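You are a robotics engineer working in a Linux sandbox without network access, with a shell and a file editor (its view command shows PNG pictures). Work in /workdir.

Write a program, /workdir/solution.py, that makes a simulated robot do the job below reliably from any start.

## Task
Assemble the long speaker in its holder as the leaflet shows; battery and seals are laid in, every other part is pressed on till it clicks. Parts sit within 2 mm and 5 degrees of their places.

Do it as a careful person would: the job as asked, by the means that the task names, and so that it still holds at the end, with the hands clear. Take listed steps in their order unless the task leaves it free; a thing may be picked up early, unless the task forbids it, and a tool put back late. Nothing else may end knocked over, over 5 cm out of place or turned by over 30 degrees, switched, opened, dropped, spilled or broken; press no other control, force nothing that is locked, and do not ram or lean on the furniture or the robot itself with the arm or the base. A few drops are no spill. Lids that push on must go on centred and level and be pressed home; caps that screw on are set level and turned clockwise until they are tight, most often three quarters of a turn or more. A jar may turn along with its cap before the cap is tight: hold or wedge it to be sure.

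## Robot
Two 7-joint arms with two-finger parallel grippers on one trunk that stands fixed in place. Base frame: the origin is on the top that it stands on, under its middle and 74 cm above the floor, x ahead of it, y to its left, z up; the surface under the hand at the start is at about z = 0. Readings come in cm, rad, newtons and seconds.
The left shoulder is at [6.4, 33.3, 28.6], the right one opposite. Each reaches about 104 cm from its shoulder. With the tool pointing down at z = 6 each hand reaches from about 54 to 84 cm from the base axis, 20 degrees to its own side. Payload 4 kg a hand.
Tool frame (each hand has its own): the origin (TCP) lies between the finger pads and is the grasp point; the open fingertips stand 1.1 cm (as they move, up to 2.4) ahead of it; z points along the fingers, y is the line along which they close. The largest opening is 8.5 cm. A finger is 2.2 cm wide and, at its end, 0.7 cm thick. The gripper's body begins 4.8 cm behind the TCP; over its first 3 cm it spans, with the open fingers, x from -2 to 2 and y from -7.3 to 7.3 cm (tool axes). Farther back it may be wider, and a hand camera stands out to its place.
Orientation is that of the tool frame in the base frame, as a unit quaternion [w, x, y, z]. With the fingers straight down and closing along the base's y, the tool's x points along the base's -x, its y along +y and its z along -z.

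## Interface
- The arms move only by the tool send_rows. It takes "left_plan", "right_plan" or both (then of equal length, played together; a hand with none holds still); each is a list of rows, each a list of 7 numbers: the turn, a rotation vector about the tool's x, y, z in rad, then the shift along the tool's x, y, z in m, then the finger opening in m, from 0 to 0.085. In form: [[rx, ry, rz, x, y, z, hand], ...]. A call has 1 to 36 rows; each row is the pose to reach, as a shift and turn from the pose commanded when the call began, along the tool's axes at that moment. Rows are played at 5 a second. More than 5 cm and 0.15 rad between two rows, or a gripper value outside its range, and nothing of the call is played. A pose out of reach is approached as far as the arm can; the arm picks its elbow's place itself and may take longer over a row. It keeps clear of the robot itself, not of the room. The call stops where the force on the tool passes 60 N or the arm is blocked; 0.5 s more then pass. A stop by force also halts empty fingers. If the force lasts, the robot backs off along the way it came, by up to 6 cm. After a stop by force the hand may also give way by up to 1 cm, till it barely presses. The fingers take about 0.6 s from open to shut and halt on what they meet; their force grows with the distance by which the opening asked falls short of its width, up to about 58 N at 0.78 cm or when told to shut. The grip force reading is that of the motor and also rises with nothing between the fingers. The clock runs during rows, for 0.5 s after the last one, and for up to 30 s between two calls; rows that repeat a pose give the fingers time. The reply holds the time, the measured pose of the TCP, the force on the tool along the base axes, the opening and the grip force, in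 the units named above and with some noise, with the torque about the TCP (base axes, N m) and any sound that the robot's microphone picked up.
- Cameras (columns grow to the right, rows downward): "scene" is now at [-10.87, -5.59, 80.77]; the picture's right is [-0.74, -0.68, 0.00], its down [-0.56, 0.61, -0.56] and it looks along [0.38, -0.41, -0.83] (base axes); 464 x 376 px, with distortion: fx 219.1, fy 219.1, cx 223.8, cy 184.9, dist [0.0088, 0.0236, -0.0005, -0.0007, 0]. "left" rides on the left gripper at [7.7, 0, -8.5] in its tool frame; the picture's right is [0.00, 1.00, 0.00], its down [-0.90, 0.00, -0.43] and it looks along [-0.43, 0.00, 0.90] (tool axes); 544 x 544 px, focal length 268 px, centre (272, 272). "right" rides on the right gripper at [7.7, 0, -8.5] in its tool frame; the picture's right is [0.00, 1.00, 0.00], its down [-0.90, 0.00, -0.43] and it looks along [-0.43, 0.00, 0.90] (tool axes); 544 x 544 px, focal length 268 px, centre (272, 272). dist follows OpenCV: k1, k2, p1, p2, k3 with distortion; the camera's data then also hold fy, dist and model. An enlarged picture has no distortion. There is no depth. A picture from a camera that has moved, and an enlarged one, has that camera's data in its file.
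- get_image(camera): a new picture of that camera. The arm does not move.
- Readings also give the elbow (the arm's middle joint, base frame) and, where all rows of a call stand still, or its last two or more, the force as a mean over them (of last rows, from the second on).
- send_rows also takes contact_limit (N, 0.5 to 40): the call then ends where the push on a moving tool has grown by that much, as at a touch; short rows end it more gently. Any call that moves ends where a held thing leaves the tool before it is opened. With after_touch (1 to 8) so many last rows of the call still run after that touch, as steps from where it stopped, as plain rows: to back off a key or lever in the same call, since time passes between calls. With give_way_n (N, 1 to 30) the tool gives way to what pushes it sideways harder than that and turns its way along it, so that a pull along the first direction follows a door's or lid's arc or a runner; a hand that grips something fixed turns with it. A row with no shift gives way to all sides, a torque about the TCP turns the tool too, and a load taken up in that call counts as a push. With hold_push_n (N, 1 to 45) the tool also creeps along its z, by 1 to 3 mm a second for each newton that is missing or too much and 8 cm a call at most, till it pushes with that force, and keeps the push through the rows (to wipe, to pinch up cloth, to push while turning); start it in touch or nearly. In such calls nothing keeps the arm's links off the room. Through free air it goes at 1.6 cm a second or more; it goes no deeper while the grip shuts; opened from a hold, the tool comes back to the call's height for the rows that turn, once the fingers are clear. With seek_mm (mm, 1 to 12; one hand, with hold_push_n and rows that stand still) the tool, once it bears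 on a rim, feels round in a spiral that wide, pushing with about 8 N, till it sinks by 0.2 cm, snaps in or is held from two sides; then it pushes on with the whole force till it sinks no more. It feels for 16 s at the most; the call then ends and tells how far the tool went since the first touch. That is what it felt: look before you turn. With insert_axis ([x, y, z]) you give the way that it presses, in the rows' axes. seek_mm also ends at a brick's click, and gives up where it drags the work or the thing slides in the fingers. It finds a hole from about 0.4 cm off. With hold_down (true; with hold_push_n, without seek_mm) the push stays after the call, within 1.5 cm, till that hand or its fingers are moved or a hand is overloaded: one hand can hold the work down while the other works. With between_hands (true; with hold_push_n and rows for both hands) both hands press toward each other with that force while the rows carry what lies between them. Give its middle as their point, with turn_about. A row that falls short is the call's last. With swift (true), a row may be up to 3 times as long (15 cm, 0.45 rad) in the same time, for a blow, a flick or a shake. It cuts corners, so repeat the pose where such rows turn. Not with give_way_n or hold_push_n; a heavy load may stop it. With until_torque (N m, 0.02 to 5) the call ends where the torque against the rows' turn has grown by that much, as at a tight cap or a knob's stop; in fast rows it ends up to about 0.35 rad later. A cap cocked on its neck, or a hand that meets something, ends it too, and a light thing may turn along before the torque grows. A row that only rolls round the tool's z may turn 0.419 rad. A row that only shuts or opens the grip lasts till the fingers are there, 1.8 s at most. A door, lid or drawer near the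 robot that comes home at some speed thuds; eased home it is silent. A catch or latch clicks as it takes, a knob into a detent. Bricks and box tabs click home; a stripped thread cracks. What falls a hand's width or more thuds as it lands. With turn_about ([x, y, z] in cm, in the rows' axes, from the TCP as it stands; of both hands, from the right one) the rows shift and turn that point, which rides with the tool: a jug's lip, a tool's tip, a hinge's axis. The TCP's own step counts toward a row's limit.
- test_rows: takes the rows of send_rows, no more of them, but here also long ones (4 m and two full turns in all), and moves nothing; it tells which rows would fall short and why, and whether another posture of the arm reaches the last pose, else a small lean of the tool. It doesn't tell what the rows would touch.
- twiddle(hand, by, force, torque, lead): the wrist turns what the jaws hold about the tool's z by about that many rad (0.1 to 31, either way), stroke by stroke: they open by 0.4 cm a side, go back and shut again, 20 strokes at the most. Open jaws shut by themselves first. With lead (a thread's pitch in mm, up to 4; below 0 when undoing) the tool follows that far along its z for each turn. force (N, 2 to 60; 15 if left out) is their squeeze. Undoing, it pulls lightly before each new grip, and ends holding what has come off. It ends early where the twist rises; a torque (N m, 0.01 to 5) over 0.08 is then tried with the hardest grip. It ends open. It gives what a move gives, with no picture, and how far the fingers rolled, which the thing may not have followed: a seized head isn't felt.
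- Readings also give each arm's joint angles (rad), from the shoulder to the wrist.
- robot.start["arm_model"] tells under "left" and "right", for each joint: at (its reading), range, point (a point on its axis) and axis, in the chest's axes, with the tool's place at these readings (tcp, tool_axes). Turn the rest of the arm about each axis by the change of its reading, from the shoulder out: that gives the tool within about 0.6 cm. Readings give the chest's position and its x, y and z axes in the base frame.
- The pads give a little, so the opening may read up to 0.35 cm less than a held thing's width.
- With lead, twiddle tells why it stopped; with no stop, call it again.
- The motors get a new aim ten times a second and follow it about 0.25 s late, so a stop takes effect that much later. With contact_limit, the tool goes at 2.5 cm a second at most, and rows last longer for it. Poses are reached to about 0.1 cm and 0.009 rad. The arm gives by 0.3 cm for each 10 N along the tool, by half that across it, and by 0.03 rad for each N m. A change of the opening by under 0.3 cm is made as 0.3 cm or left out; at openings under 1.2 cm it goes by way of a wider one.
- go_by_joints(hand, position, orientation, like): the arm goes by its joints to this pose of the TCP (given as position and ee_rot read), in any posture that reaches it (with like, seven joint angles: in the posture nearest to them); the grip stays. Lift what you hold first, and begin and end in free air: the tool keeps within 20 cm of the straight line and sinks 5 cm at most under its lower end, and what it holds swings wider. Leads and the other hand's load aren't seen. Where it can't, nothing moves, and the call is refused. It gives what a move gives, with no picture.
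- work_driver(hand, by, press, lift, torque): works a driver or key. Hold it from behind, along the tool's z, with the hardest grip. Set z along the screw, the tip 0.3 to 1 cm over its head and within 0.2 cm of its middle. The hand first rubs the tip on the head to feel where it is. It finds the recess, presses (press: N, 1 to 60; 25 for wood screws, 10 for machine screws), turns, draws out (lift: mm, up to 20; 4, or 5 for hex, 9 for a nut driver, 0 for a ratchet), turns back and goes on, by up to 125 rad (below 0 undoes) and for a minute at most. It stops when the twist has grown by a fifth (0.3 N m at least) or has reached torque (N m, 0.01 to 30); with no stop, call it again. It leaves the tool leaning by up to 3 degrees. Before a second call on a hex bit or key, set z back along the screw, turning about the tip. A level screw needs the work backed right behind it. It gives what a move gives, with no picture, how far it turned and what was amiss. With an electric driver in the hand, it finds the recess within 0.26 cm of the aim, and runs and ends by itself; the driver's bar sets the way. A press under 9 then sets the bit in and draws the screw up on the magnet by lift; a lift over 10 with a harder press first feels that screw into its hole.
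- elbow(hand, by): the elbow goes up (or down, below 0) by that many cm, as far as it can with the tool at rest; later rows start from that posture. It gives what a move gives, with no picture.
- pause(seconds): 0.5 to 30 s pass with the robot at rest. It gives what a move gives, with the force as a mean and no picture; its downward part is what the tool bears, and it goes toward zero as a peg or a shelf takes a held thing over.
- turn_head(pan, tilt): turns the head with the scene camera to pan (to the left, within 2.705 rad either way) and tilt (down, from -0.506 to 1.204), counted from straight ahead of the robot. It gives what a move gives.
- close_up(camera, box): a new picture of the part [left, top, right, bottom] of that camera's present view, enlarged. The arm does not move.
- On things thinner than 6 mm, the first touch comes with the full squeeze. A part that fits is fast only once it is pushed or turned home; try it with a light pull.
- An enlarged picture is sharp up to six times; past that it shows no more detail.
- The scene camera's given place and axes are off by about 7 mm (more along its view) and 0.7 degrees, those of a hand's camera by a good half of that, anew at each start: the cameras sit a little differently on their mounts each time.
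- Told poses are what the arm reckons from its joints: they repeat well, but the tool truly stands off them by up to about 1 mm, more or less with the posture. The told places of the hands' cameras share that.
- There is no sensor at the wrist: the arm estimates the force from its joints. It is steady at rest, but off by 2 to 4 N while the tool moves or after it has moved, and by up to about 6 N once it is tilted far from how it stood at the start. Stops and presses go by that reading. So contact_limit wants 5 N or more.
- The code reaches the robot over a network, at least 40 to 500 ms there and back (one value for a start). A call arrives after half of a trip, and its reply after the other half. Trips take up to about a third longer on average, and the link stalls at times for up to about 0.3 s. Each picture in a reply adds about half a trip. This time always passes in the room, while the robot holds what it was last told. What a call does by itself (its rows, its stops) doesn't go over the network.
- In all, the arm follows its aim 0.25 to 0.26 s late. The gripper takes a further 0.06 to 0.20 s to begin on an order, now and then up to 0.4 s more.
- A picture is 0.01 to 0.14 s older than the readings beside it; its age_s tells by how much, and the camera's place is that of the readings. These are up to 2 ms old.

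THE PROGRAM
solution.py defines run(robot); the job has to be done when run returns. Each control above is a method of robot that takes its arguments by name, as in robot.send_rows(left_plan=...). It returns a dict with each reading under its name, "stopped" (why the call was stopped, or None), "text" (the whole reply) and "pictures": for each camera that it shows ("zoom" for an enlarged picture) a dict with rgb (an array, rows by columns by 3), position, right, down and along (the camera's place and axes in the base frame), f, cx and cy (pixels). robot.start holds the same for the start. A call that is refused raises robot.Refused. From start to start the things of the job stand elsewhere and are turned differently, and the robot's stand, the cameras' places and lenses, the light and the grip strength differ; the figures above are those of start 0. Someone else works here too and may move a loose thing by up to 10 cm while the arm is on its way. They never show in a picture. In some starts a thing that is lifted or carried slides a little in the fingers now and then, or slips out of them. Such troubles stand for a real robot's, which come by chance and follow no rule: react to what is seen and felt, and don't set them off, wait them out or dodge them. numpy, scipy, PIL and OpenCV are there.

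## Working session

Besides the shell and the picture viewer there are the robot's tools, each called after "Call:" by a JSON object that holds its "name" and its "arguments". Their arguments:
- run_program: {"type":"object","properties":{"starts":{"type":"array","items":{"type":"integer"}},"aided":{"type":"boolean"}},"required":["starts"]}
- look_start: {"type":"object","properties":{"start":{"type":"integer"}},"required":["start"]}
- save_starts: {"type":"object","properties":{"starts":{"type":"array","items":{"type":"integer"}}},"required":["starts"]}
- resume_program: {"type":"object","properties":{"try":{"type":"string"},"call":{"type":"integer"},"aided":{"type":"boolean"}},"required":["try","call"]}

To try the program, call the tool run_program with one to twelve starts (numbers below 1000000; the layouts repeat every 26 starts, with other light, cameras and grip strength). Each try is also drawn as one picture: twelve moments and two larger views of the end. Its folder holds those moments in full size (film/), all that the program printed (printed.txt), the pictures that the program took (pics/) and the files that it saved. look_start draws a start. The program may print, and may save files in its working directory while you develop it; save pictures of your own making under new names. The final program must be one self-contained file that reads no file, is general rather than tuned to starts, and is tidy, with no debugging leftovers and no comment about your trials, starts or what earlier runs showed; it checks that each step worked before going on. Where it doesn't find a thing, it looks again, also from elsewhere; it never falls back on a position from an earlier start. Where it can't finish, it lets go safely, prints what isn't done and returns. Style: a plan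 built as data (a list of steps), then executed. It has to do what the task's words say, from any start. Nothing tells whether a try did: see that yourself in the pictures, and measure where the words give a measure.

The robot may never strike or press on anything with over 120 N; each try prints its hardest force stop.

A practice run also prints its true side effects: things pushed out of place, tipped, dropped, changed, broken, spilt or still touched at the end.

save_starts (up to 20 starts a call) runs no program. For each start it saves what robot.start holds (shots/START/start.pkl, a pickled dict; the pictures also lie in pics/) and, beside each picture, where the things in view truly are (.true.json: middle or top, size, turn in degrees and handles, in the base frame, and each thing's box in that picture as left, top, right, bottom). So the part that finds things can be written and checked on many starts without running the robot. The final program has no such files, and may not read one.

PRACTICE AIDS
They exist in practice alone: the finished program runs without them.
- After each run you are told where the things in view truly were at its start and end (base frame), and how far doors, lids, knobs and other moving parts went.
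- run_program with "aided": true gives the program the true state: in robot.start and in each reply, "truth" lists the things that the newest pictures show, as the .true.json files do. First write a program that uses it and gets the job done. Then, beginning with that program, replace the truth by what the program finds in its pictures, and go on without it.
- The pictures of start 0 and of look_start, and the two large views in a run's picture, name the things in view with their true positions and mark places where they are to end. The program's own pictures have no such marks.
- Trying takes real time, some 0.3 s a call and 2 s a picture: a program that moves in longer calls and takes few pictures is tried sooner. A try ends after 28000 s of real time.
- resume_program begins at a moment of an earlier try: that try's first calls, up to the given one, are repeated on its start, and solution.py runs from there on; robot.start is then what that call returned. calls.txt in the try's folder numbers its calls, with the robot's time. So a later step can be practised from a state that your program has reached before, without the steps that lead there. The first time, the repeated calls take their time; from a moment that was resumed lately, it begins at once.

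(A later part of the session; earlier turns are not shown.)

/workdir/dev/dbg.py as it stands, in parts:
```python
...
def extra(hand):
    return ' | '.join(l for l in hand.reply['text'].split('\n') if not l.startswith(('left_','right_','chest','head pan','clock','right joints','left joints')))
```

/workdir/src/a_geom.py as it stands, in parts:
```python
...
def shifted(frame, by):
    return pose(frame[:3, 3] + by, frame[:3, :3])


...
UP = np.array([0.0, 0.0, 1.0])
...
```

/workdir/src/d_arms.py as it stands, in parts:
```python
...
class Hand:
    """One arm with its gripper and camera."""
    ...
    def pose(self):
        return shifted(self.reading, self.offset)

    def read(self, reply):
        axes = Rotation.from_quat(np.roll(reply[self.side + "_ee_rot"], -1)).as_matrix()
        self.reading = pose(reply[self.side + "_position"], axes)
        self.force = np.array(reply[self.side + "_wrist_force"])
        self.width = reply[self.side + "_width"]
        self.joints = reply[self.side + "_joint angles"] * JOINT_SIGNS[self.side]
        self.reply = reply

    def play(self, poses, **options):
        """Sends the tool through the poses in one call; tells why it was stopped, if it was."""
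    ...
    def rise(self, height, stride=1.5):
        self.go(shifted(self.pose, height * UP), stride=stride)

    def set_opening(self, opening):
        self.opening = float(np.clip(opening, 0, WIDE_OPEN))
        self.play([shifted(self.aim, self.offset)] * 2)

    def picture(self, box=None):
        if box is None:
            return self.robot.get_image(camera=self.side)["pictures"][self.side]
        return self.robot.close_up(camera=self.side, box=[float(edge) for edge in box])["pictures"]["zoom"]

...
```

```bash
cd /workdir; cat src/e_room.py src/g_job.py
```

```text
# ---------------------------------------------------------------- keeping clear of things

ARM_FEET = Shape(5.0, *(rod(x, y, 10.4, 0, 35) for x, y, _ in SHOULDER.values()))
HEAD_POST = Shape(5.0, rod(0, 0, 10.8, 0, 8), Block(-2, 0, 19.4, 6.4, 6.5, 11.5), Block(-1.5, 0, 7, 4, 11, 35),
                  Block(-6, 0, 10, 4, 35, 65), Block(-10, 0, 22, 22, 65, 95))
# The walls, the shelf and the neighbouring job, in the holder's frame.
SURROUNDINGS = Shape(50.0, Block(81.5, 0, 40, 200, 0, 200), Block(0, 64.5, 300, 40, 0, 200), Block(58, -77, 80, 80, 0, 200),
                     Block(-39.7, 7.5, 20, 28, 0, 5), Block(-31.2, 7.5, 1.5, 21, 0, 14.8), Block(-85, 10, 80, 40, 0, 12),
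                     Block(-80, 34, 90, 22, 0, 33))
LEAFLET = Shape(0.6, Block(0, 0, 42, 32.8, -0.6, 0, edges="top"))
LEAFLET_SLANT = np.arctan2(26.5, 19.3)


def leaflet_frame(foot):
    """The leaflet's pose from that of the middle of its lower edge."""
    slant = Rotation.from_euler("x", LEAFLET_SLANT).as_matrix()
    return foot @ pose(slant @ (0, 16.4, 0), slant)


def clearance(balls, things):
    """The least distance from the balls (x, y, z, radius) to any of the (shape, frame) pairs, up to 3 cm."""
    least = 3.0
    for shape, frame in things:
        centres = carry(inverse(frame), balls[:, :3])
        near = np.maximum(shape.low - centres, centres - shape.high).max(1) < balls[:, 3] + least
        if near.any():
            least = min(least, (shape.distance(centres[near]) - balls[near, 3]).min())
    return least


def placed(frame, balls):
    return np.c_[carry(frame, balls[:, :3]), balls[:, 3]]


def room_for(side, tool, balls, things):
    """The clearance of the hand's balls and of its arm at a tool pose."""
    return clearance(np.vstack([placed(tool, balls), arm_balls(side, joints_for(side, tool))]), things)


def balls_of(shape):
    """Points all over a shape's bounding box, as balls."""
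    axes = [np.linspace(low, high, int((high - low) / 1.5) + 2) for low, high in zip(shape.low, shape.high)]
    points = np.stack(np.meshgrid(*axes), axis=-1).reshape(-1, 3)
    return np.c_[points, np.zeros(len(points))]


def at_height(tool, height):
    return shifted(tool, (height - tool[2, 3]) * UP)


def route(hand, goal, balls, things, floor):
    """Tool poses from over the hand to over the goal, each as low as is safe."""
    start, end = joints_for(hand.side, hand.pose), joints_for(hand.side, goal)
    start[6] += 2 * np.pi * round((hand.joints[6] - start[6]) / (2 * np.pi))
    way = [tool_at(hand.side, start + (end - start) * share) for share in np.linspace(0, 1, 120)]
    strides = [np.abs(step_of(inverse(a) @ b) / (2, 2, 2, 0.1, 0.1, 0.1)).max() for a, b in zip(way, way[1:])]
    lengths = np.cumsum([0] + strides)
    way = [way[k] for k in np.searchsorted(lengths, np.linspace(0, lengths[-1], int(lengths[-1]) + 2)).clip(0, 119)]
    heights = []
    for tool in way:
        hang = tool[2, 3] - (carry(tool, balls[:, :3])[:, 2] - balls[:, 3]).min()
        for height in np.arange(max(floor + hang, min(hand.pose[2, 3], goal[2, 3]) - 8), 55, 0.7):
            there = at_height(tool, height)
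            if reaches(hand.side, there, 6) and room_for(hand.side, there, balls, things) > 1.0:
                break
        else:
            raise Trouble(f"there is no way for the {hand.side} hand")
        heights.append(height)
    return [at_height(tool, max(heights[max(k - 2, 0):k + 3])) for k, tool in enumerate(way)]


# ---------------------------------------------------------------- choosing how to hold a part

LEANS = np.radians([0, 5, -5, 10, -10, 15, -15, 20, -20, 25, -25, 30, 35, 40])
HOVER = 4.5


@dataclass(frozen=True)
class Hold:
    """One way to hold a part: the hand, the grip, the camera's side and the lean about the closing line."""
    side: str
    grip: Grip
    flip: bool
    lean: float

    @property
    def tool(self):
        """The tool's pose in the part's frame."""
        return tool_on(self.grip, self.flip, self.lean)

    @property
    def cost(self):
        return (self.lean / (0.2 if self.lean > 0 else 0.15)) ** 2


@cache
def tool_on(grip, flip, lean):
    axes = turn("z", grip.direction + (np.pi / 2 if flip else -np.pi / 2)) @ DOWN @ turn("y", lean)
    x, back = np.meshgrid(np.linspace(-1.1, 1.1, 45), np.linspace(0, 2, 41))
    pad = np.c_[x.ravel(), np.zeros(x.size), tip_ahead(grip.width) - back.ravel()] @ axes.T
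    height = grip.low - pad[:, 2].min()
    patch = pad[pad[:, 2] + height <= grip.high].mean(0)
    return pose((grip.x - patch[0], -patch[1], height), axes)


def holds_of(kind):
    return [Hold(side, grip, flip, lean) for lean in LEANS for side in SHOULDER for grip in kind.grips
            for flip in (False, True) if not flip or grip.x]


def twins(kind, frame):
    """The frames in which the part looks as it does in this one."""
    return [frame @ flat_pose(0, 0, 0, 2 * np.pi * k / kind.turns) for k in range(kind.turns)]


def strain(side, tool, opening, things, needed):
    """How awkward it is to bring the tool straight down to a pose; infinite where it cannot be done."""
    path = [shifted(tool, height * UP) for height in (0, HOVER + 2, 1.2, 3)]
    if not all(reaches(side, there) for there in path[:2]):
        return np.inf
    balls, room = gripper_balls(round(opening, 2)), 3.0
    for there in path:
        room = min(room, room_for(side, there, balls, things))
        if room < needed or (placed(there, balls) @ (0, 0, 1, -1)).min() < 0:
            return np.inf
    joints = joints_for(side, tool)
    return 2 * max(needed + 0.5 - room, 0) + 0.5 * max(abs(joints[6]) - 2, 0) + 2 * max(0.7 - joints[3], 0)


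def best_twin(hold, frames, opening, things, needed):
    """The strain and the frame of the handiest of a part's twin frames."""
    costs = [strain(hold.side, frame @ hold.tool, opening, things, needed) for frame in frames]
    return min(costs), frames[int(np.argmin(costs))]


# ---------------------------------------------------------------- the job

@dataclass(frozen=True)
class Step:
    """A part and its seat (x, y, z of its underside) in the shell's frame."""
    name: str
    kind: Kind
    seat: tuple


PLAN = [
    Step("battery", BATTERY, (-5.0, 0, 1.2)),
    Step("battery clip", CLIP, (-3.6, 0, 1.9)),
    Step("board", BOARD, (4.8, 0, 1.8)),
    Step("module", MODULE, (2.1, 0, 1.96)),
    Step("baffle", BAFFLE, (0, 0, 4.2)),
    Step("first seal", SEAL, (-6.6, 0, 5.2)),
    Step("second seal", SEAL, (2.8, 0, 5.2)),
    Step("first driver", DRIVER, (-6.6, 0, 3.6)),
    Step("second driver", DRIVER, (2.8, 0, 3.6)),
    Step("bass disc", DISC, (-1.9, 0, 4.7)),
    Step("button", BUTTON, (7.6, -1.5, 5.25)),
    Step("knob", KNOB, (7.6, 1.1, 5.25)),
    Step("grille", GRILLE, (-1.9, 0, 5.2)),
]


@cache
def assembly(steps):
    """The shell with the parts of these steps in their seats."""
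    return Shape(0.1, *SHELL.blocks, *(block.moved(*step.seat) for step in steps for block in step.kind.shape.blocks))


@dataclass(eq=False)
class Part:
    kind: Kind
    frame: np.ndarray


REGRIP_COST = 5.0
ON_TABLE = np.array([0.3, 0.3, 0.03, 0.003, 0.003, 0.1])


class Job:
    def __init__(self, robot):
        self.robot = robot
        self.hands = {side: Hand(robot, side) for side in SHOULDER}
        self.working = None
        self.base = None
        self.furniture = [(ARM_FEET, np.eye(4)), (HEAD_POST, np.eye(4))]
        self.loose, self.done = [], ()

    def things(self, without=None):
        built = [] if self.base is None else [(assembly(self.done), self.base), (HOLDER, self.base)]
        return self.furniture + built + [(part.kind.shape, part.frame) for part in self.loose if part is not without]

    # -- moving about

    def travel(self, hand, goal, part=None, held=None):
        """Takes the hand to the goal: an empty one by the joints, a full one along a low line."""
        balls = gripper_balls(round(hand.width, 1))
        if part is not None:
            balls = np.vstack([balls, placed(held, balls_of(part.kind.shape))])
        tallest = max([other.kind.shape.high[2] for other in self.loose if other is not part], default=1.0)
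        way = route(hand, goal, balls, self.things(part), tallest + 0.8 if self.loose or self.done else 26)
        if part is None and np.abs(joints_for(hand.side, goal) - hand.joints).max() > 0.35:
            height = max(tool[2, 3] for tool in way) + 3
            ends = [at_height(tool, max(tool[2, 3], height)) for tool in (hand.pose, goal)]
            if all(reaches(hand.side, end, 6) for end in ends):
                if ends[0][2, 3] > hand.pose[2, 3]:
                    hand.go(ends[0])
                if hand.swing_to(ends[1]):
                    return hand.go(goal)
                way = route(hand, goal, balls, self.things(part), tallest + 0.8)
        hand.go(way[0], *way, way[-1], goal)

    def park(self, hand):
        """Folds the arm up, turned away from the other one as far as the room allows."""
        outward = np.sign(SHOULDER[hand.side][1])
        for swing in outward * np.arange(1.3, -0.3, -0.15):
            tool = pose(SHOULDER[hand.side] + turn("z", swing) @ (27, 0, 10), turn("z", swing + np.pi) @ DOWN)
            if room_for(hand.side, tool, gripper_balls(WIDE_OPEN), self.things()) >= 3:
                return self.travel(hand, tool)

    def use(self, side):
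        """The hand of that side, with the other one out of its way."""
        hand = self.hands[side]
        if self.working is not hand:
            self.park(self.hands["left" if side == "right" else "right"])
            self.working = hand
        if hand.mount_error is None:
            hand.calibrate()
        return hand

    # -- choosing holds

    def pick_strain(self, hold, part):
        return best_twin(hold, twins(part.kind, part.frame), hold.grip.width + 1.0, self.things(part), 0.2)

    def seat_strain(self, hold, step):
        frames = twins(step.kind, self.base @ pose(step.seat))[:1 if hold.grip.x else None]
        return best_twin(hold, frames, hold.grip.width + hold.grip.slack, self.things(), -0.03)

    def ranked(self, kind, strain_of):
        """The feasible holds with their costs, the cheapest first."""
        costs = {hold: hold.cost + strain_of(hold)[0] + 0.5 * (self.working is not self.hands[hold.side])
                 for hold in holds_of(kind)}
        return {hold: costs[hold] for hold in sorted(costs, key=costs.get) if costs[hold] < np.inf}

    def free_spots(self, part):
        """Frames on the table where the part can lie with room round it, the nearest first."""
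        reach = np.linalg.norm(part.kind.shape.high[:2])
        places = carry(self.base, [(x, y, 0) for x in range(-24, 41, 4) for y in range(-24, 21, 4)])
        places = [p for p in places if clearance(np.array([[*p, reach]]), self.things(part)) > 2.5]
        places.sort(key=lambda p: np.linalg.norm(p - part.frame[:3, 3]) + np.linalg.norm(p - self.base[:3, 3]))
        yaws = np.arange(0, 2 * np.pi / part.kind.turns, np.pi / 6)
        return [flat_pose(*place, yaw) for place in places for yaw in yaws]

    def choose(self, step):
        """The handiest part for the step, the hold to pick it with, and where to regrip it if that is better."""
        seating = self.ranked(step.kind, lambda hold: self.seat_strain(hold, step))
        ways = []
        for part in (part for part in self.loose if part.kind is step.kind and seating):
            picking = self.ranked(step.kind, lambda hold: self.pick_strain(hold, part))
            ways += [(seating[hold] + picking[hold], part, hold, None) for hold in seating if hold in picking]
            pairs = [(picking[first] + 2 * seating[second] + REGRIP_COST, first, second)
                     for first in list(picking)[:3] for second in list(seating)[:2]]
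            for cost, first, second in sorted(pairs, key=lambda pair: pair[0]):
                if all(cost < way[0] for way in ways):
                    ways += [(cost, part, first, spot) for spot in self.regrip_spot(part, first, second)]
        if not ways:
            raise Trouble("no hand can take it from where it lies into its seat")
        return min(ways, key=lambda way: way[0])

    def regrip_spot(self, part, first, second):
        """A list with one frame where one hold can lay the part down and the other take it up, if there is any."""
        for spot in self.free_spots(part):
            frames, things = twins(part.kind, spot), self.things(part)
            cost, frame = best_twin(first, frames, first.grip.width + 1.0, things, 0.8)
            if cost < 1 and best_twin(second, frames, second.grip.width + 1.0, things, 0.8)[0] < 1:
                return [frame]
        return []

    # -- handling

    def take(self, part, hold):
        """Picks the part up; gives its pose in the tool's frame."""
        hand, shape, grip = self.use(hold.side), part.kind.shape, hold.grip
        part.frame = self.pick_strain(hold, part)[1]
        hand.opening = min(grip.width + 2.5, WIDE_OPEN)
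        self.travel(hand, shifted(part.frame @ hold.tool, HOVER * UP))
        view = hand.look(carry(part.frame, shape.corners * 1.3))
        found = fit([view], shape, part.frame, ON_TABLE * (1, 1, 1, 1, 1, part.kind.turns != ROUND), reach=0.3)
        note("on table", view, shape, part.frame, found)
        part.frame = flat_pose(*found.frame[:2, 3], 0, yaw_of(found.frame))
        tool = part.frame @ hold.tool
        hand.opening = grip.width + 1.0
        hand.go(shifted(tool, (shape.high[2] - grip.low + 0.5) * UP))
        hand.go(tool, stride=0.4, contact_limit=10)
        hand.set_opening(grip.width - grip.squeeze)
        view = hand.look(carry(part.frame, shape.corners * 1.2))
        found = fit([view], shape, part.frame, (0.1, 0.1, 0.025, 0.005, 0.005, 0.02 * (part.kind.turns != ROUND)))
        note("gripped", view, shape, part.frame, found, hand)
        return inverse(hand.pose) @ found.frame

    def aim_at_seat(self, hand, step, hold, part, held):
        """Brings the held part over its seat; gives the tool pose that seats it, and the part's pose in the hand."""
        shape, seat = part.kind.shape, inverse(self.base) @ self.seat_strain(hold, step)[1]
        built = assembly(self.done)
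        height = max(built.high[2] - step.seat[2], 0) + 1.2
        self.travel(hand, shifted(self.base @ seat, height * UP) @ inverse(held), part, held)
        view = hand.look(carry(hand.pose @ held, shape.corners * 1.2))
        leeway = (0.04, 0.02, 0.03, 0.004, 0.02, 0.005)
        found = fit([view], shape, hand.pose @ held, leeway, hand.pose @ pose((0, 0, tip_ahead(hold.grip.width) - 0.3)))
        note("in hand", view, shape, hand.pose @ held, found, hand)
        held = inverse(hand.pose) @ found.frame
        view = hand.look(carry(self.base, SHELL.corners))
        view.hiders.append((shape, found.frame))
        shell = fit([view], built, self.base, (0.1, 0.1, 0.04, 0.002, 0.002, 0.004), self.base @ pose(step.seat))
        note("shell", view, built, self.base, shell)
        return shell.frame @ seat @ inverse(held), held

    def lay_down(self, hand, part, held, frame):
        """Puts the held part on the table."""
        goal = frame @ inverse(held)
        self.travel(hand, shifted(goal, 2.5 * UP), part, held)
        hand.go(shifted(goal, 0.7 * UP), stride=0.6)
        hand.follow([shifted(goal, -0.4 * UP)], 0.15, contact_limit=6)
        lying = hand.pose @ held
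        part.frame = flat_pose(*lying[:2, 3], 0, yaw_of(lying))
        hand.set_opening(hand.width + 1.0)
        hand.rise(HOVER)
```

```bash
cd /workdir; cat dev/build.sh dev/dbg.py dev/x1.py dev/lab2.py dev/t2.py dev/mont.py
```

```text
#!/bin/bash
# build.sh [extra dev files]: concatenates src + extras into solution.py
cd /workdir; cat src/*.py "$@" > solution.py; python -m py_compile solution.py && wc -l solution.py

import pickle, time, os
from PIL import Image
np.set_printoptions(precision=3,suppress=True,linewidth=200)
COUNT=[0]
def keep(name,view,**kw):
    pickle.dump(dict(rgb=view.rgb,camera=view.camera,f=view.focal,c=view.centre+.5,tool=view.hiders[0][1] if view.hiders else None,**kw),open(name+'.pkl','wb'))
def note(tag,view,shape,before,found,hand=None):
    COUNT[0]+=1; name=f"{COUNT[0]:03d}_{tag.replace(' ','_')}"
    print(' ',name,'match %.2f'%found.match,step_of(inverse(before)@found.frame),'' if hand is None else f"w {hand.width} F {hand.reply[hand.side+'_grip_force']} t {hand.reply['clock']}")
    im=(255*(view.rgb/255.)**.7).astype(np.uint8)
    for u in view.edges(shape,found.frame)[1]: cv2.circle(im,(int(u[0]*16),int(u[1]*16)),10,(255,0,255),-1,cv2.LINE_AA,4)
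    Image.fromarray(im).save(name+'.jpg',quality=88)
    keep(name,view,before=before,frame=found.frame,width=-1 if not view.hiders else round(2*(view.hiders[0][0].blocks[0].y-.35),1))
NAMES={'battery pack':BATTERY,'white battery clip':CLIP,'circuit board':BOARD,'red wireless module':MODULE,'black baffle':BAFFLE,'orange seal':SEAL,'bar driver':DRIVER,'silver bass disc':DISC,'orange power button':BUTTON,'ribbed volume knob':KNOB,'long grille':GRILLE}
def extra(hand):
    return ' | '.join(l for l in hand.reply['text'].split('\n') if not l.startswith(('left_','right_','chest','head pan','clock','right joints','left joints')))

def survey_pose(eye,yaw,tilt):
    R=turn('z',yaw)@DOWN@turn('y',tilt)
    return pose(np.array(eye)-R@MOUNT[:3,3],R)
def cheat(job):
    robot=job.robot; h=job.use('right')
    job.travel(h,survey_pose((46,-25,52),np.pi,0))
    T=list(robot.start['truth'])+robot.get_image(camera='right')['truth']+robot.get_image(camera='scene')['truth']
    seen={}
    for t in T: seen[(t['name'],round(t['centre'][0]/3),round(t['centre'][1]/3))]=t
    for t in seen.values():
        fr=flat_pose(*t['centre'][:2],0,np.radians(t['yaw']))
        if t['name'] in NAMES: job.loose.append(Part(NAMES[t['name']],fr))
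        if t['name']=='header card': job.base=flat_pose(t['centre'][0]-7.5,t['centre'][1]-31.2,0,-np.pi/2)
        if t['name']=='leaflet': job.furniture.append((LEAFLET,leaflet_frame(fr@pose((0,-9.65,0)))))
    job.furniture.append((SURROUNDINGS,job.base)); print(len(job.loose),'parts',len(job.furniture))
def run(robot):
    job=Job(robot); cheat(job); t0=time.time()
    h=job.hands['right']
    for step in PLAN:
        t=time.time(); cost,part,hold=job.choose(step); print('==',step.name,round(cost,2),hold,round(time.time()-t,1))
        if part is None: break
        held=job.take(part,hold); h=job.working
        h.rise(1.5)
        goal,held=job.aim_at_seat(h,step,hold,part,held)
        print('  correction',(goal[:3,3]-h.pose[:3,3]),step_of(inverse(h.pose)@goal)[3:],h.joints)
        h.go(at_height(goal,h.pose[2,3]),stride=1)
        h.follow([shifted(goal,-.3*UP)],.3,contact_limit=6)
        def st(tag): print('  ',tag,h.pose[:3,3]-goal[:3,3],h.force,h.width,h.reply['clock'],extra(h)[:260])
        st('touch')
        if step.kind is SEAL:
            h.set_opening(5); st('open')
        elif step is PLAN[0]:
            h.set_opening(2.4); st('open'); h.follow([shifted(h.pose,job.base[:3,0]*1.9)],.25); st('slid'); h.set_opening(1.6)
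        else:
            ax=h.pose[:3,:3].T@(-UP)
            h.play([shifted(h.aim,h.offset)]*3,hold_push_n=45,seek_mm=2,insert_axis=ax.tolist()); st('seek')
            h.set_opening(hold.grip.width+hold.grip.slack); st('open')
        h.follow([shifted(h.pose,4*UP)],.5); st('up')
        job.loose.remove(part); job.done+=(step,)
        h.set_opening(8.5)
        v=h.look(carry(job.base,SHELL.corners)); f=fit([v],assembly(job.done),job.base,(.1,.1,.04,.002,.002,.004)); note('after',v,assembly(job.done),job.base,f)
        seat=f.frame@pose(step.seat); v.hiders.append((assembly(job.done[:-1]),f.frame)); note('seated',v,step.kind.shape,seat,fit([v],step.kind.shape,seat,(.1,.1,.1,.02,.02,.03)))
        print('  real',round(time.time()-t0))
import sys,pickle,glob,json,os,time
sys.path.insert(0,'/workdir/dev')
for _f in sorted(glob.glob('/workdir/src/*.py')): exec(compile(open(_f).read(),_f,'exec'))
from PIL import Image
from mont import mont
np.set_printoptions(precision=3,suppress=True,linewidth=200)
def load(f): return pickle.load(open(f,'rb'))
def overlay(v,objs,name,gamma=.7,scale=1):
    im=(255*(v.rgb/255.)**gamma).astype(np.uint8); im=cv2.resize(im,None,fx=scale,fy=scale,interpolation=cv2.INTER_CUBIC)
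    for sh,T in objs:
        for u in (v.edges(sh,T)[1]+.5)*scale-.5: cv2.circle(im,(int(u[0]*16),int(u[1]*16)),12,(255,0,255),-1,cv2.LINE_AA,4)
    Image.fromarray(im).save(name); return name
def kept(f):
    d=load(f); v=View(dict(rgb=d['rgb'],f=d['f'],cx=d['c'][0],cy=d['c'][1]),d['camera'],[(gripper_shape(round(d.get('width',8.5),1)),d['tool'])] if d.get('tool') is not None else []); v.d=d; return v
def ray(v,u): return v.camera[:3,:3]@np.r_[(np.array(u)-v.centre)/v.focal,1]
def ground(v,u,z=0): r=ray(v,u); return v.eye+r*(z-v.eye[2])/r[2]
def tri(*vu):
    A=0;b=0
    for v,u in vu: r=unit(ray(v,u)); M=np.eye(3)-np.outer(r,r); A=A+M; b=b+M@v.eye
    return np.linalg.solve(A,b)
from lab2 import *
exec(open('/workdir/dev/dbg.py').read())
class Fake:
    def __init__(s,st): s.start=st
def layout(s):
    seen={}
    for f in glob.glob(f'/workdir/shots/{s}/pics/*.true.json'):
        d=json.load(open(f)); d=d if isinstance(d,list) else d['things']
        for t in d: seen[(t['name'],round(t['centre'][0]/3),round(t['centre'][1]/3))]=t
    return list(seen.values())
def mkjob(s):
    job=Job(Fake(load(f'/workdir/shots/{s}/start.pkl')))
    for t in layout(s):
        fr=flat_pose(*t['centre'][:2],0,np.radians(t['yaw']))
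        if t['name'] in NAMES: job.loose.append(Part(NAMES[t['name']],fr))
        if t['name']=='header card': job.base=flat_pose(t['centre'][0]-7.5,t['centre'][1]-31.2,0,-np.pi/2)
        if t['name']=='leaflet': job.furniture.append((LEAFLET,leaflet_frame(fr@pose((0,-9.65,0)))))
    job.furniture.append((SURROUNDINGS,job.base)); return job
if __name__=='__main__':
  for s in map(int,sys.argv[1:]):
    job=mkjob(s); job.working=job.hands['right']; out=[]; t=time.time()
    for step in PLAN:
        if any(p.kind is step.kind for p in job.loose):
            try:
                c,part,hold,spot=job.choose(step); txt=f"{hold.side[0]}{np.degrees(hold.lean):.0f}"
                if spot is not None:
                    part.frame=spot; c,part,hold,spot=job.choose(step); txt+=f">{hold.side[0]}{np.degrees(hold.lean):.0f}"+('!' if spot is not None else '')
                job.working=job.hands[hold.side]
            except Trouble:
                part=[p for p in job.loose if p.kind is step.kind][0]; txt='XXX'+str(part.frame[:2,3])+str(len(job.ranked(step.kind,lambda h:job.seat_strain(h,step))))
            job.loose.remove(part)
        else: txt='-'
        out.append(txt); job.done+=(step,)
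    print(s,job.base[:2,3].round(),' '.join(out),round(time.time()-t))
import sys
from PIL import Image
def mont(files,cols,out='/tmp/m.png',size=None,rot=0):
    ims=[Image.open(f).convert('RGB').rotate(rot) for f in files]
    if size: ims=[i.resize((size,int(size*i.size[1]/i.size[0])),Image.LANCZOS) for i in ims]
    w=max(i.size[0] for i in ims);h=max(i.size[1] for i in ims)
    W=Image.new('RGB',(w*cols,h*((len(ims)+cols-1)//cols)))
    for k,i in enumerate(ims): W.paste(i,(w*(k%cols),h*(k//cols)))
    W.save(out)
if __name__=='__main__':
    mont(sys.argv[4:],int(sys.argv[1]),size=int(sys.argv[2]) or None,rot=int(sys.argv[3]))
```

```bash
cd /workdir; ls; ls runs; ls runs/017* | head -50; cat runs/017*/printed.txt | tail -40
```

```text
__pycache__
dev
pics
runs
shots
solution.py
src
start0
002_start1
004_start15
005_start15
006_start16
007_start16
008_start12
009_start12
010_start16
011_start16
012_start0
012_start16
013_start21
014_start21
015_start21
016_start21
017_start21
001_on_table.jpg
001_on_table.pkl
002_gripped.jpg
002_gripped.pkl
003_in_hand.jpg
003_in_hand.pkl
004_shell.jpg
004_shell.pkl
005_after.jpg
005_after.pkl
006_seated.jpg
006_seated.pkl
007_on_table.jpg
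007_on_table.pkl
008_gripped.jpg
008_gripped.pkl
009_in_hand.jpg
009_in_hand.pkl
010_shell.jpg
010_shell.pkl
011_after.jpg
011_after.pkl
012_seated.jpg
012_seated.pkl
013_on_table.jpg
013_on_table.pkl
014_gripped.jpg
014_gripped.pkl
015_in_hand.jpg
015_in_hand.pkl
016_shell.jpg
016_shell.pkl
017_after.jpg
017_after.pkl
018_seated.jpg
018_seated.pkl
calls.txt
film
film.png
pics
printed.txt
solution.py
== battery 1.24 Hold(side='right', grip=Grip(x=2.75, direction=1.5707963267948966, width=2.2, low=0.8, high=1.6, slack=0.1, squeeze=0.9, slide=1.9), flip=False, lean=np.float64(-0.08726646259971647)) 0.1
  001_on_table match 0.77 [-0.167 -0.009  0.045  0.    -0.001  0.001] 
  002_gripped match 0.77 [ 0.015  0.002  0.028 -0.001 -0.002 -0.004] w 2.21 F 50.6 t 45.1
  003_in_hand match 0.79 [-0.035  0.005  0.036 -0.     0.02  -0.004] w 2.21 F 51.2 t 54.7
  004_shell match 0.57 [ 0.121  0.075 -0.007 -0.    -0.003  0.002] 
  correction [ 0.006 -0.037 -4.666] [-0.005 -0.026 -0.006] [ 1.096  0.707  0.332  1.63  -0.288  0.927 -0.023]
   touch [0.044 0.067 0.026] [ 1.8 -0.4  1. ] 2.21 61.5 stopped in row 17 (right hand): the force on the tool changed by as much as was asked; the commanded pose now lies on the row's line, as far along as the tool got
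   open [ 0.044 -0.003  0.096] [ 2.   0.6 -0.1] 2.28 63.2 
   slid [-0.006 -1.573  0.196] [0.9 4.7 0.4] 2.28 65.6 
   up [ 0.044 -2.043  4.156] [ 0.7 -1.  -1. ] 1.56 69.5 
  005_after match 0.61 [ 0.131  0.033 -0.026  0.    -0.002  0.001] 
  006_seated match 0.74 [ 0.017  0.015  0.078  0.013  0.009 -0.008] 
  real 36
== battery clip 0.88 Hold(side='right', grip=Grip(x=0, direction=0.0, width=1.4, low=0.93, high=1.3, slack=0.5, squeeze=0.9, slide=0.0), flip=False, lean=np.float64(0.0)) 0.1
  007_on_table match 0.74 [ 0.111 -0.049 -0.011 -0.    -0.001 -0.005] 
  008_gripped match 0.69 [ 0.046  0.014 -0.027 -0.008 -0.001  0.001] w 1.4 F 42.4 t 84.3
  009_in_hand match 0.58 [-0.001 -0.026 -0.028 -0.011 -0.     0.   ] w 1.4 F 42.6 t 90.6
  010_shell match 0.67 [ 0.107  0.019 -0.013  0.001 -0.001  0.   ] 
  correction [-0.098 -0.158 -4.163] [-0.005  0.016 -0.005] [ 1.299  0.649  0.002  1.679 -0.007  0.806  1.311]
   touch [0.038 0.058 0.873] [ 0.3 -1.1  0.7] 1.4 96.6 stopped in row 14 (right hand): the force on the tool changed by as much as was asked; the commanded pose now lies on the row's line, as far along as the tool got
   seek [ 0.548 -0.032  0.863] [1.8 1.1 9.9] 1.4 102.8 the right tool went since the first touch: [0.49, -0.1, -0.01]
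   open [ 0.528 -0.062  0.833] [-0.6 -1.5  1.3] 1.89 104.7 
   up [ 0.388 -0.252  4.543] [-0.2 -1.9 -0.1] 1.89 107.4 
  011_after match 0.64 [ 0.095  0.06  -0.027  0.001 -0.001 -0.   ] 
  012_seated match 0.52 [-0.026  0.086  0.019  0.001  0.016  0.007] 
  real 68
== board 0.19 Hold(side='right', grip=Grip(x=0.2, direction=0.0, width=1.6, low=0.96, high=1.56, slack=0.4, squeeze=0.9, slide=0.0), flip=False, lean=np.float64(0.08726646259971647)) 0.1
  013_on_table match 0.66 [ 0.15  -0.01  -0.024 -0.    -0.001 -0.005] 
  014_gripped match 0.66 [-0.021  0.011 -0.022  0.001 -0.002 -0.003] w 1.61 F 37.8 t 122.7
  015_in_hand match 0.66 [-0.005 -0.002 -0.004 -0.001  0.     0.004] w 1.61 F 37.7 t 129.2
  016_shell match 0.53 [-0.038  0.046 -0.073  0.001 -0.001  0.001] 
  correction [-0.075  0.124 -4.259] [-0.005  0.004  0.004] [ 1.447  0.504 -0.197  1.998  0.021  0.618  1.26 ]
   touch [ 0.015 -0.094  0.159] [0.5 0.2 2.6] 1.61 135.7 stopped in row 16 (right hand): the force on the tool changed by as much as was asked; the commanded pose now lies on the row's line, as far along as the tool got
   seek [-0.035 -0.064  0.129] [ 2.4 -5.2 10.9] 1.61 153.2 the right tool went since the first touch: [-0.06, 0.02, -0.02]
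   open [-0.035 -0.064  0.119] [ 1.1 -0.9  1. ] 2.0 155.5 
   up [-0.115  0.086  3.999] [ 1.1 -0.6 -0.6] 2.0 158.1 
  017_after match 0.59 [ 0.061  0.016 -0.056  0.001 -0.001 -0.002] 
  018_seated match 0.71 [-0.006 -0.039  0.091 -0.01  -0.003 -0.003] 
  real 121
== module inf None 0.2
```

View /workdir/start0/pics/000_scene.png

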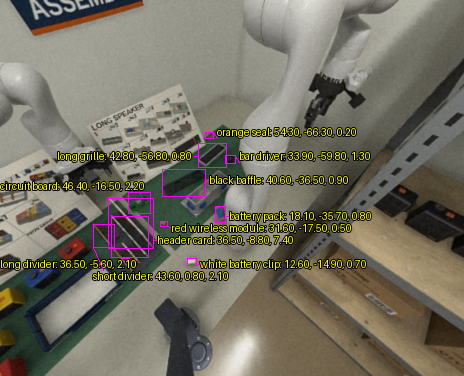

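```bash
cd /workdir; python dev/mont.py 3 500 0 runs/017_start21/{009_in_hand,010_shell,011_after,015_in_hand,016_shell,017_after}.jpg; cat runs/017_start21/calls.txt | head -80
```

```text
1 1.1 s send_rows
2 9.4 s go_by_joints
3 10.7 s send_rows
4 11.0 s close_up
5 11.5 s close_up
6 12.0 s close_up
7 14.5 s send_rows
8 23.3 s go_by_joints
9 24.6 s send_rows
10 24.9 s get_image
11 25.4 s get_image
12 31.5 s send_rows
13 36.9 s send_rows
14 39.1 s send_rows
15 39.5 s close_up
16 41.1 s send_rows
17 43.0 s send_rows
18 45.1 s send_rows
19 45.4 s close_up
20 47.0 s send_rows
21 52.4 s send_rows
22 54.7 s send_rows
23 55.0 s close_up
24 55.6 s close_up
25 57.0 s send_rows
26 61.5 s send_rows
27 63.2 s send_rows
28 65.6 s send_rows
29 67.1 s send_rows
30 69.5 s send_rows
31 71.4 s send_rows
32 71.8 s close_up
33 74.0 s send_rows
34 77.8 s go_by_joints
35 79.1 s send_rows
36 79.4 s close_up
37 81.1 s send_rows
38 82.7 s send_rows
39 84.3 s send_rows
40 84.7 s close_up
41 86.5 s send_rows
42 90.6 s send_rows
43 90.9 s close_up
44 91.5 s close_up
45 93.0 s send_rows
46 96.6 s send_rows
47 102.8 s send_rows
48 104.7 s send_rows
49 107.4 s send_rows
50 109.2 s send_rows
51 109.5 s close_up
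52 111.7 s send_rows
53 114.8 s go_by_joints
54 116.1 s send_rows
55 116.5 s close_up
56 118.0 s send_rows
57 121.0 s send_rows
58 122.7 s send_rows
59 123.0 s close_up
60 124.7 s send_rows
61 129.2 s send_rows
62 129.6 s close_up
63 130.1 s close_up
64 131.7 s send_rows
65 135.7 s send_rows
66 153.2 s send_rows
67 155.5 s send_rows
68 158.1 s send_rows
69 159.9 s send_rows
70 160.3 s close_up
```

View /tmp/m.png

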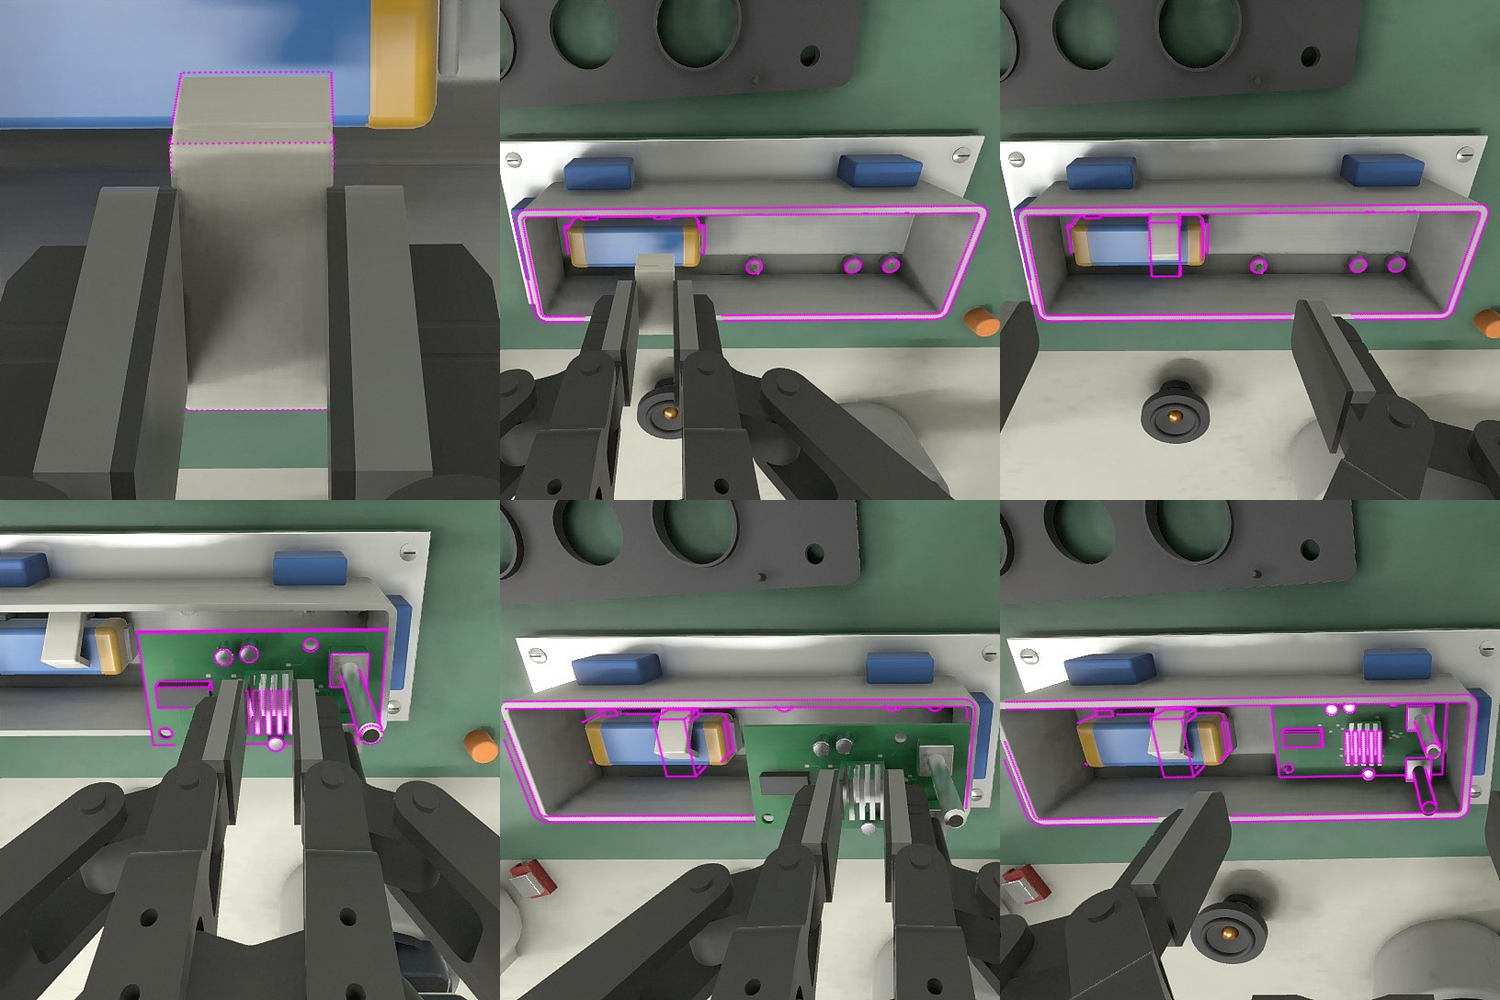

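```bash
cd /workdir; cat > dev/x3.py <<'EOF'

def run(robot):
    h=Hand(robot,'right'); h.opening=0.7; z0=h.pose[:3,3].copy()
    def st(tag): print('  ',tag,h.pose[:3,3]-z0,h.force,h.width,h.reply['clock'],extra(h)[:300])
    st('start')
    ax=(h.pose[:3,:3].T@(-UP)).tolist()
    for f in (10,20,30,45):
        try:
            h.play([shifted(h.aim,h.offset)]*6,hold_push_n=f,insert_axis=ax); st(f'push {f}')
        except robot.Refused as e: print('refused',e); h.play([shifted(h.aim,h.offset)]*6,hold_push_n=f); st(f'push {f}')
    print(h.reply.keys()); print(h.reply['text'])
    h.read(robot.pause(seconds=1)); st('pause')
    h.set_opening(2.0); st('open')
    h.rise(4)
    h.picture([150,100,400,350])
EOF
dev/build.sh dev/dbg.py dev/x3.py
```

```text
989 solution.py
```

Call:
{"name": "resume_program", "arguments": {"try": "017_start21", "call": 65, "aided": true}}

```text
start 21: the program crashed; ended at 158 s after 7 calls; force stops 0; side effects: none; picture: runs/018_start21/film.png
truly, at the start (base frame, cm): battery pack middle [18.8, 30.6, 0.8], turned 143.0 degrees; orange seal middle [21.9, -9.6, 0.2], turned -11.0 degrees; orange seal middle [12.2, -14.3, 0.2], turned 107.0 degrees; white battery clip middle [36.9, 0.8, 0.7], turned 82.0 degrees; circuit board middle [28.8, 31.4, 2.2], turned -52.0 degrees; red wireless module middle [8.7, 26.3, 0.5], turned 16.0 degrees; black baffle middle [28.4, 14.9, 0.9], turned -87.0 degrees; bar driver middle [6.5, 13.4, 1.3], turned 98.0 degrees; bar driver middle [39.9, -30.9, 1.3], turned 178.0 degrees; silver bass disc middle [41.1, -20.8, 0.8], turned 168.0 degrees; ribbed volume knob middle [27.9, -2.6, 0.8], turned 130.0 degrees; long grille middle [21.2, -26.5, 0.8], turned -14.0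 degrees; leaflet middle [50.4, 15.4, 13.3], turned -88.0 degrees; header card middle [26.5, 41.2, 7.4], turned -180.0 degrees; long divider middle [26.5, 44.4, 2.1], turned -180.0 degrees; short divider middle [33.6, 50.8, 2.1], turned -180.0 degrees
truly, at the end (base frame, cm): battery pack middle [19.0, 15.0, 2.0], turned -90.0 degrees; orange seal middle [21.9, -9.6, 0.2], turned -11.0 degrees; orange seal middle [12.2, -14.3, 0.2], turned 107.0 degrees; white battery clip middle [19.0, 13.6, 2.6], turned 89.0 degrees; circuit board middle [19.0, 5.2, 4.0], turned -90.0 degrees; red wireless module middle [8.7, 26.3, 0.5], turned 16.0 degrees; black baffle middle [28.4, 14.9, 0.9], turned -87.0 degrees; bar driver middle [6.5, 13.4, 1.3], turned 98.0 degrees; bar driver middle [39.9, -30.9, 1.3], turned 178.0 degrees; ribbed volume knob middle [27.9, -2.6, 0.8], turned 130.0 degrees; orange power button middle [12.5, -5.8, 0.6], turned 56.0 degrees; long grille middle [21.2, -26.5, 0.8], turned -14.0 degrees; long grey shell middle [19.0, 10.0, 2.8], turned -90.0 degrees; leaflet middle [50.4, 15.4, 13.3], turned -88.0 degrees; header card middle [26.5, 41.2, 7.4], turned -180.0 degrees; short divider middle [19.4, 50.8, 2.1], turned -180.0 degrees
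 the commanded pose now lies on the row's line, as far along as the tool got
   push 10 [ 0.02  0.   -0.03] [-0.7 -2.7 10.1] 1.61 146.8 
   push 20 [ 0.02  0.   -0.04] [-1.4 -5.1 19.5] 1.61 148.8 
   push 30 [-0.01  0.   -0.07] [-2.5 -8.  31.1] 1.61 150.9 
   push 45 [ 0.03 -0.05 -0.74] [ -1.6 -11.3  42.7] 1.61 152.9 heard: snap
dict_keys(['stopped', 'text', 'clock', 'left_position', 'left_ee_rot', 'left_wrist_force', 'left_mean force', 'left_moment', 'left_width', 'left_grip_force', 'left_joint angles', 'left_elbow', 'right_position', 'right_ee_rot', 'right_wrist_force', 'right_mean force', 'right_moment', 'right_width', 'right_grip_force', 'right_joint angles', 'right_elbow', "right joints allow a turn about the tool's z of", 'chest position', 'chest axes', 'head pan, tilt', 'heard', 'truth', 'pictures'])
clock: 152.9
left_position: [13.23, 59.0, 38.6]
left_ee_rot: [0.002, 0.795, 0.607, -0.001]
left_wrist_force: [2.3, -0.9, -1.9]
left_mean force: [2.3, -0.87, -1.95]
left_moment: [0.09, 0.34, -0.04]
left_width: 8.51
left_grip_force: 0.0
left_joint angles: [-1.34, -0.101, -0.03, 1.7, -0.005, 1.546, 0.009]
left_elbow: [4.52, 28.99, 70.41]
right_position: [18.88, 4.95, 4.65]
right_ee_rot: [0.001, 0.999, -0.003, 0.05]
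right_wrist_force: [-1.6, -11.3, 42.7]
right_mean force: [-1.8, -10.52, 39.32]
right_moment: [-0.25, 0.33, 0.0]
right_width: 1.61
right_grip_force: 37.9
right_joint angles: [1.45, 0.614, 0.19, 2.035, -0.028, 0.476, -1.279]
right_elbow: [9.5, -8.91, 62.91]
right joints allow a turn about the tool's z of: [2.443, -5.585]
chest position: [-0.0, 0.0, 28.58]
chest axes: [[1.0, 0.0, 0.0003], [0.0, 1.0, 0.0001], [-0.0003, -0.0001, 1.0]]
head pan, tilt: [0.195, 1.075]
heard: snap
   pause [ 0.03 -0.05 -0.77] [ -1.5 -11.3  42.3] 1.61 154.7 
   open [ 0.01 -0.08 -0.78] [ 1.3 -0.3  1.3] 1.96 156.6 
Traceback (most recent call last):
  File "solution.py", line 988, in run
    h.rise(4)
    ~~~~~~^^^
  File "solution.py", line 592, in rise
    self.go(shifted(self.pose, height * UP), stride=stride)
    ~~~~~~~^^^^^^^^^^^^^^^^^^^^^^^^^^^^^^^^^^^^^^^^^^^^^^^^
  File "solution.py", line 576, in go
    raise Trouble(f"the {self.side} hand did not arrive: {stopped or 'it fell short'}")
<run_path>.Trouble: the right hand did not arrive: it fell short
```

```bash
cd /workdir; cat > dev/x3.py <<'EOF'

def run(robot):
    h=Hand(robot,'right'); h.opening=0.7; z0=h.pose[:3,3].copy()
    def st(tag): print('  ',tag,h.pose[:3,3]-z0,h.aim[:3,3]-z0,h.force,h.width,h.reply['clock'],repr(h.reply.get('heard')),extra(h)[:200])
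    def raw(dz,n=2,**o):
        d=h.pose[:3,:3].T@(dz*UP)/100
        h.read(robot.send_rows(right_plan=[[0,0,0,*(d*min(1,(k+1)/max(n-1,1))).tolist(),h.opening/100] for k in range(n)],**o))
    st('start')
    ax=(h.pose[:3,:3].T@(-UP)).tolist()
    raw(0,6,hold_push_n=25,insert_axis=ax); st('push25')
    raw(0); st('still')
    raw(0.2); st('up.2')
    raw(0.2); st('up.2')
    raw(0.2); st('up.2')
    raw(0.2); st('up.2')
    raw(0,8,hold_push_n=45,insert_axis=ax); st('push45')
    h.opening=2.0; raw(0); st('open')
    raw(0.3); st('up.3')
    raw(0.3); st('up.3')
    raw(3,4); st('up3')
EOF
dev/build.sh dev/dbg.py dev/x3.py; python - <<'EOF'
from PIL import Image
im=Image.open('/workdir/runs/017_start21/011_after.jpg'); print(im.size)
import glob; print(sorted(glob.glob('/workdir/runs/017_start21/pics/*'))[:60])
EOF
```

```text
994 solution.py
(544, 544)
['/workdir/runs/017_start21/pics/000_left.json', '/workdir/runs/017_start21/pics/000_left.png', '/workdir/runs/017_start21/pics/000_right.json', '/workdir/runs/017_start21/pics/000_right.png', '/workdir/runs/017_start21/pics/000_scene.json', '/workdir/runs/017_start21/pics/000_scene.png', '/workdir/runs/017_start21/pics/005_zoom.json', '/workdir/runs/017_start21/pics/005_zoom.png', '/workdir/runs/017_start21/pics/006_zoom.json', '/workdir/runs/017_start21/pics/006_zoom.png', '/workdir/runs/017_start21/pics/007_zoom.json', '/workdir/runs/017_start21/pics/007_zoom.png', '/workdir/runs/017_start21/pics/013_right.json', '/workdir/runs/017_start21/pics/013_right.png', '/workdir/runs/017_start21/pics/014_scene.json', '/workdir/runs/017_start21/pics/014_scene.png', '/workdir/runs/017_start21/pics/021_zoom.json', '/workdir/runs/017_start21/pics/021_zoom.png', '/workdir/runs/017_start21/pics/026_zoom.json', '/workdir/runs/017_start21/pics/026_zoom.png',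 '/workdir/runs/017_start21/pics/031_zoom.json', '/workdir/runs/017_start21/pics/031_zoom.png', '/workdir/runs/017_start21/pics/032_zoom.json', '/workdir/runs/017_start21/pics/032_zoom.png', '/workdir/runs/017_start21/pics/042_zoom.json', '/workdir/runs/017_start21/pics/042_zoom.png', '/workdir/runs/017_start21/pics/048_zoom.json', '/workdir/runs/017_start21/pics/048_zoom.png', '/workdir/runs/017_start21/pics/053_zoom.json', '/workdir/runs/017_start21/pics/053_zoom.png', '/workdir/runs/017_start21/pics/057_zoom.json', '/workdir/runs/017_start21/pics/057_zoom.png', '/workdir/runs/017_start21/pics/058_zoom.json', '/workdir/runs/017_start21/pics/058_zoom.png', '/workdir/runs/017_start21/pics/068_zoom.json', '/workdir/runs/017_start21/pics/068_zoom.png', '/workdir/runs/017_start21/pics/073_zoom.json', '/workdir/runs/017_start21/pics/073_zoom.png', '/workdir/runs/017_start21/pics/078_zoom.json', '/workdir/runs/017_start21/pics/078_zoom.png', '/workdir/runs/017_start21/pics/082_zoom.json', '/workdir/runs/017_start21/pics/082_zoom.png', '/workdir/runs/017_start21/pics/083_zoom.json', '/workdir/runs/017_start21/pics/083_zoom.png', '/workdir/runs/017_start21/pics/091_zoom.json', '/workdir/runs/017_start21/pics/091_zoom.png']
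```

Call:
{"name": "resume_program", "arguments": {"try": "017_start21", "call": 65, "aided": false}}

```text
start 21: the program ran to its end; ended at 162 s after 11 calls; force stops 0; side effects: none; picture: runs/019_start21/film.png
truly, at the start (base frame, cm): battery pack middle [18.8, 30.6, 0.8], turned 143.0 degrees; orange seal middle [21.9, -9.6, 0.2], turned -11.0 degrees; orange seal middle [12.2, -14.3, 0.2], turned 107.0 degrees; white battery clip middle [36.9, 0.8, 0.7], turned 82.0 degrees; circuit board middle [28.8, 31.4, 2.2], turned -52.0 degrees; red wireless module middle [8.7, 26.3, 0.5], turned 16.0 degrees; black baffle middle [28.4, 14.9, 0.9], turned -87.0 degrees; bar driver middle [6.5, 13.4, 1.3], turned 98.0 degrees; bar driver middle [39.9, -30.9, 1.3], turned 178.0 degrees; silver bass disc middle [41.1, -20.8, 0.8], turned 168.0 degrees; ribbed volume knob middle [27.9, -2.6, 0.8], turned 130.0 degrees; long grille middle [21.2, -26.5, 0.8], turned -14.0 degrees; leaflet middle [50.4, 15.4, 13.3], turned -88.0 degrees; header card middle [26.5, 41.2, 7.4], turned -180.0 degrees; long divider middle [26.5, 44.4, 2.1], turned -180.0 degrees; short divider middle [33.6, 50.8, 2.1], turned -180.0 degrees
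truly, at the end (base frame, cm): battery pack middle [19.0, 15.0, 2.0], turned -90.0 degrees; orange seal middle [21.9, -9.6, 0.2], turned -11.0 degrees; orange seal middle [12.2, -14.3, 0.2], turned 107.0 degrees; white battery clip middle [19.0, 13.6, 2.6], turned 89.0 degrees; circuit board middle [19.0, 5.2, 4.0], turned -90.0 degrees; red wireless module middle [8.7, 26.3, 0.5], turned 16.0 degrees; black baffle middle [28.4, 14.9, 0.9], turned -87.0 degrees; bar driver middle [6.5, 13.4, 1.3], turned 98.0 degrees; bar driver middle [39.9, -30.9, 1.3], turned 178.0 degrees; ribbed volume knob middle [27.9, -2.6, 0.8], turned 130.0 degrees; orange power button middle [12.5, -5.8, 0.6], turned 56.0 degrees; long grille middle [21.2, -26.5, 0.8], turned -14.0 degrees; long grey shell middle [19.0, 10.0, 2.8], turned -90.0 degrees; leaflet middle [50.4, 15.4, 13.3], turned -88.0 degrees; header card middle [26.5, 41.2, 7.4], turned -180.0 degrees; short divider middle [19.4, 50.8, 2.1], turned -180.0 degrees
   start [0. 0. 0.] [0. 0. 0.] [ 0.  -0.3  1.4] 1.61 144.8 None stopped in row 16 (right hand): the force on the tool changed by as much as was asked; the commanded pose now lies on the row's line, as far along as the tool got
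   push25 [ 0.02  0.01 -0.05] [0. 0. 0.] [-2.  -6.4 24.3] 1.61 146.8 None 
   still [ 0.02  0.01 -0.05] [0. 0. 0.] [-2.  -6.4 24.3] 1.61 148.0 None 
   up.2 [ 0.02  0.01 -0.05] [0. 0. 0.] [-1.8 -5.8 21.9] 1.61 149.2 None 
   up.2 [ 0.02  0.   -0.04] [0. 0. 0.] [-1.5 -4.8 17.7] 1.61 150.5 None 
   up.2 [ 0.01  0.   -0.04] [0. 0. 0.] [-1.3 -3.5 13. ] 1.61 151.7 None 
   up.2 [ 0.01  0.   -0.03] [0. 0. 0.] [-0.9 -2.4  8.4] 1.61 152.9 None 
   push45 [ 0.03 -0.04 -0.73] [0. 0. 0.] [ -2.4 -10.9  43.5] 1.61 155.4 'snap' heard: snap
   open [ 0.   -0.07 -0.74] [0. 0. 0.] [ 0.7 -0.6  2.2] 2.0 157.2 None 
   up.3 [ 0.01  0.06 -0.99] [0. 0. 0.] [-0.4 -7.2 30.8] 2.07 158.5 None 
   up.3 [ 0.02  0.06 -0.99] [0. 0. 0.] [-0.6 -5.3 24.6] 2.05 159.7 None 
   up3 [0.05 0.   1.09] [0. 0. 0.] [ 1.1 -2.   0.6] 2.0 161.4 None
```

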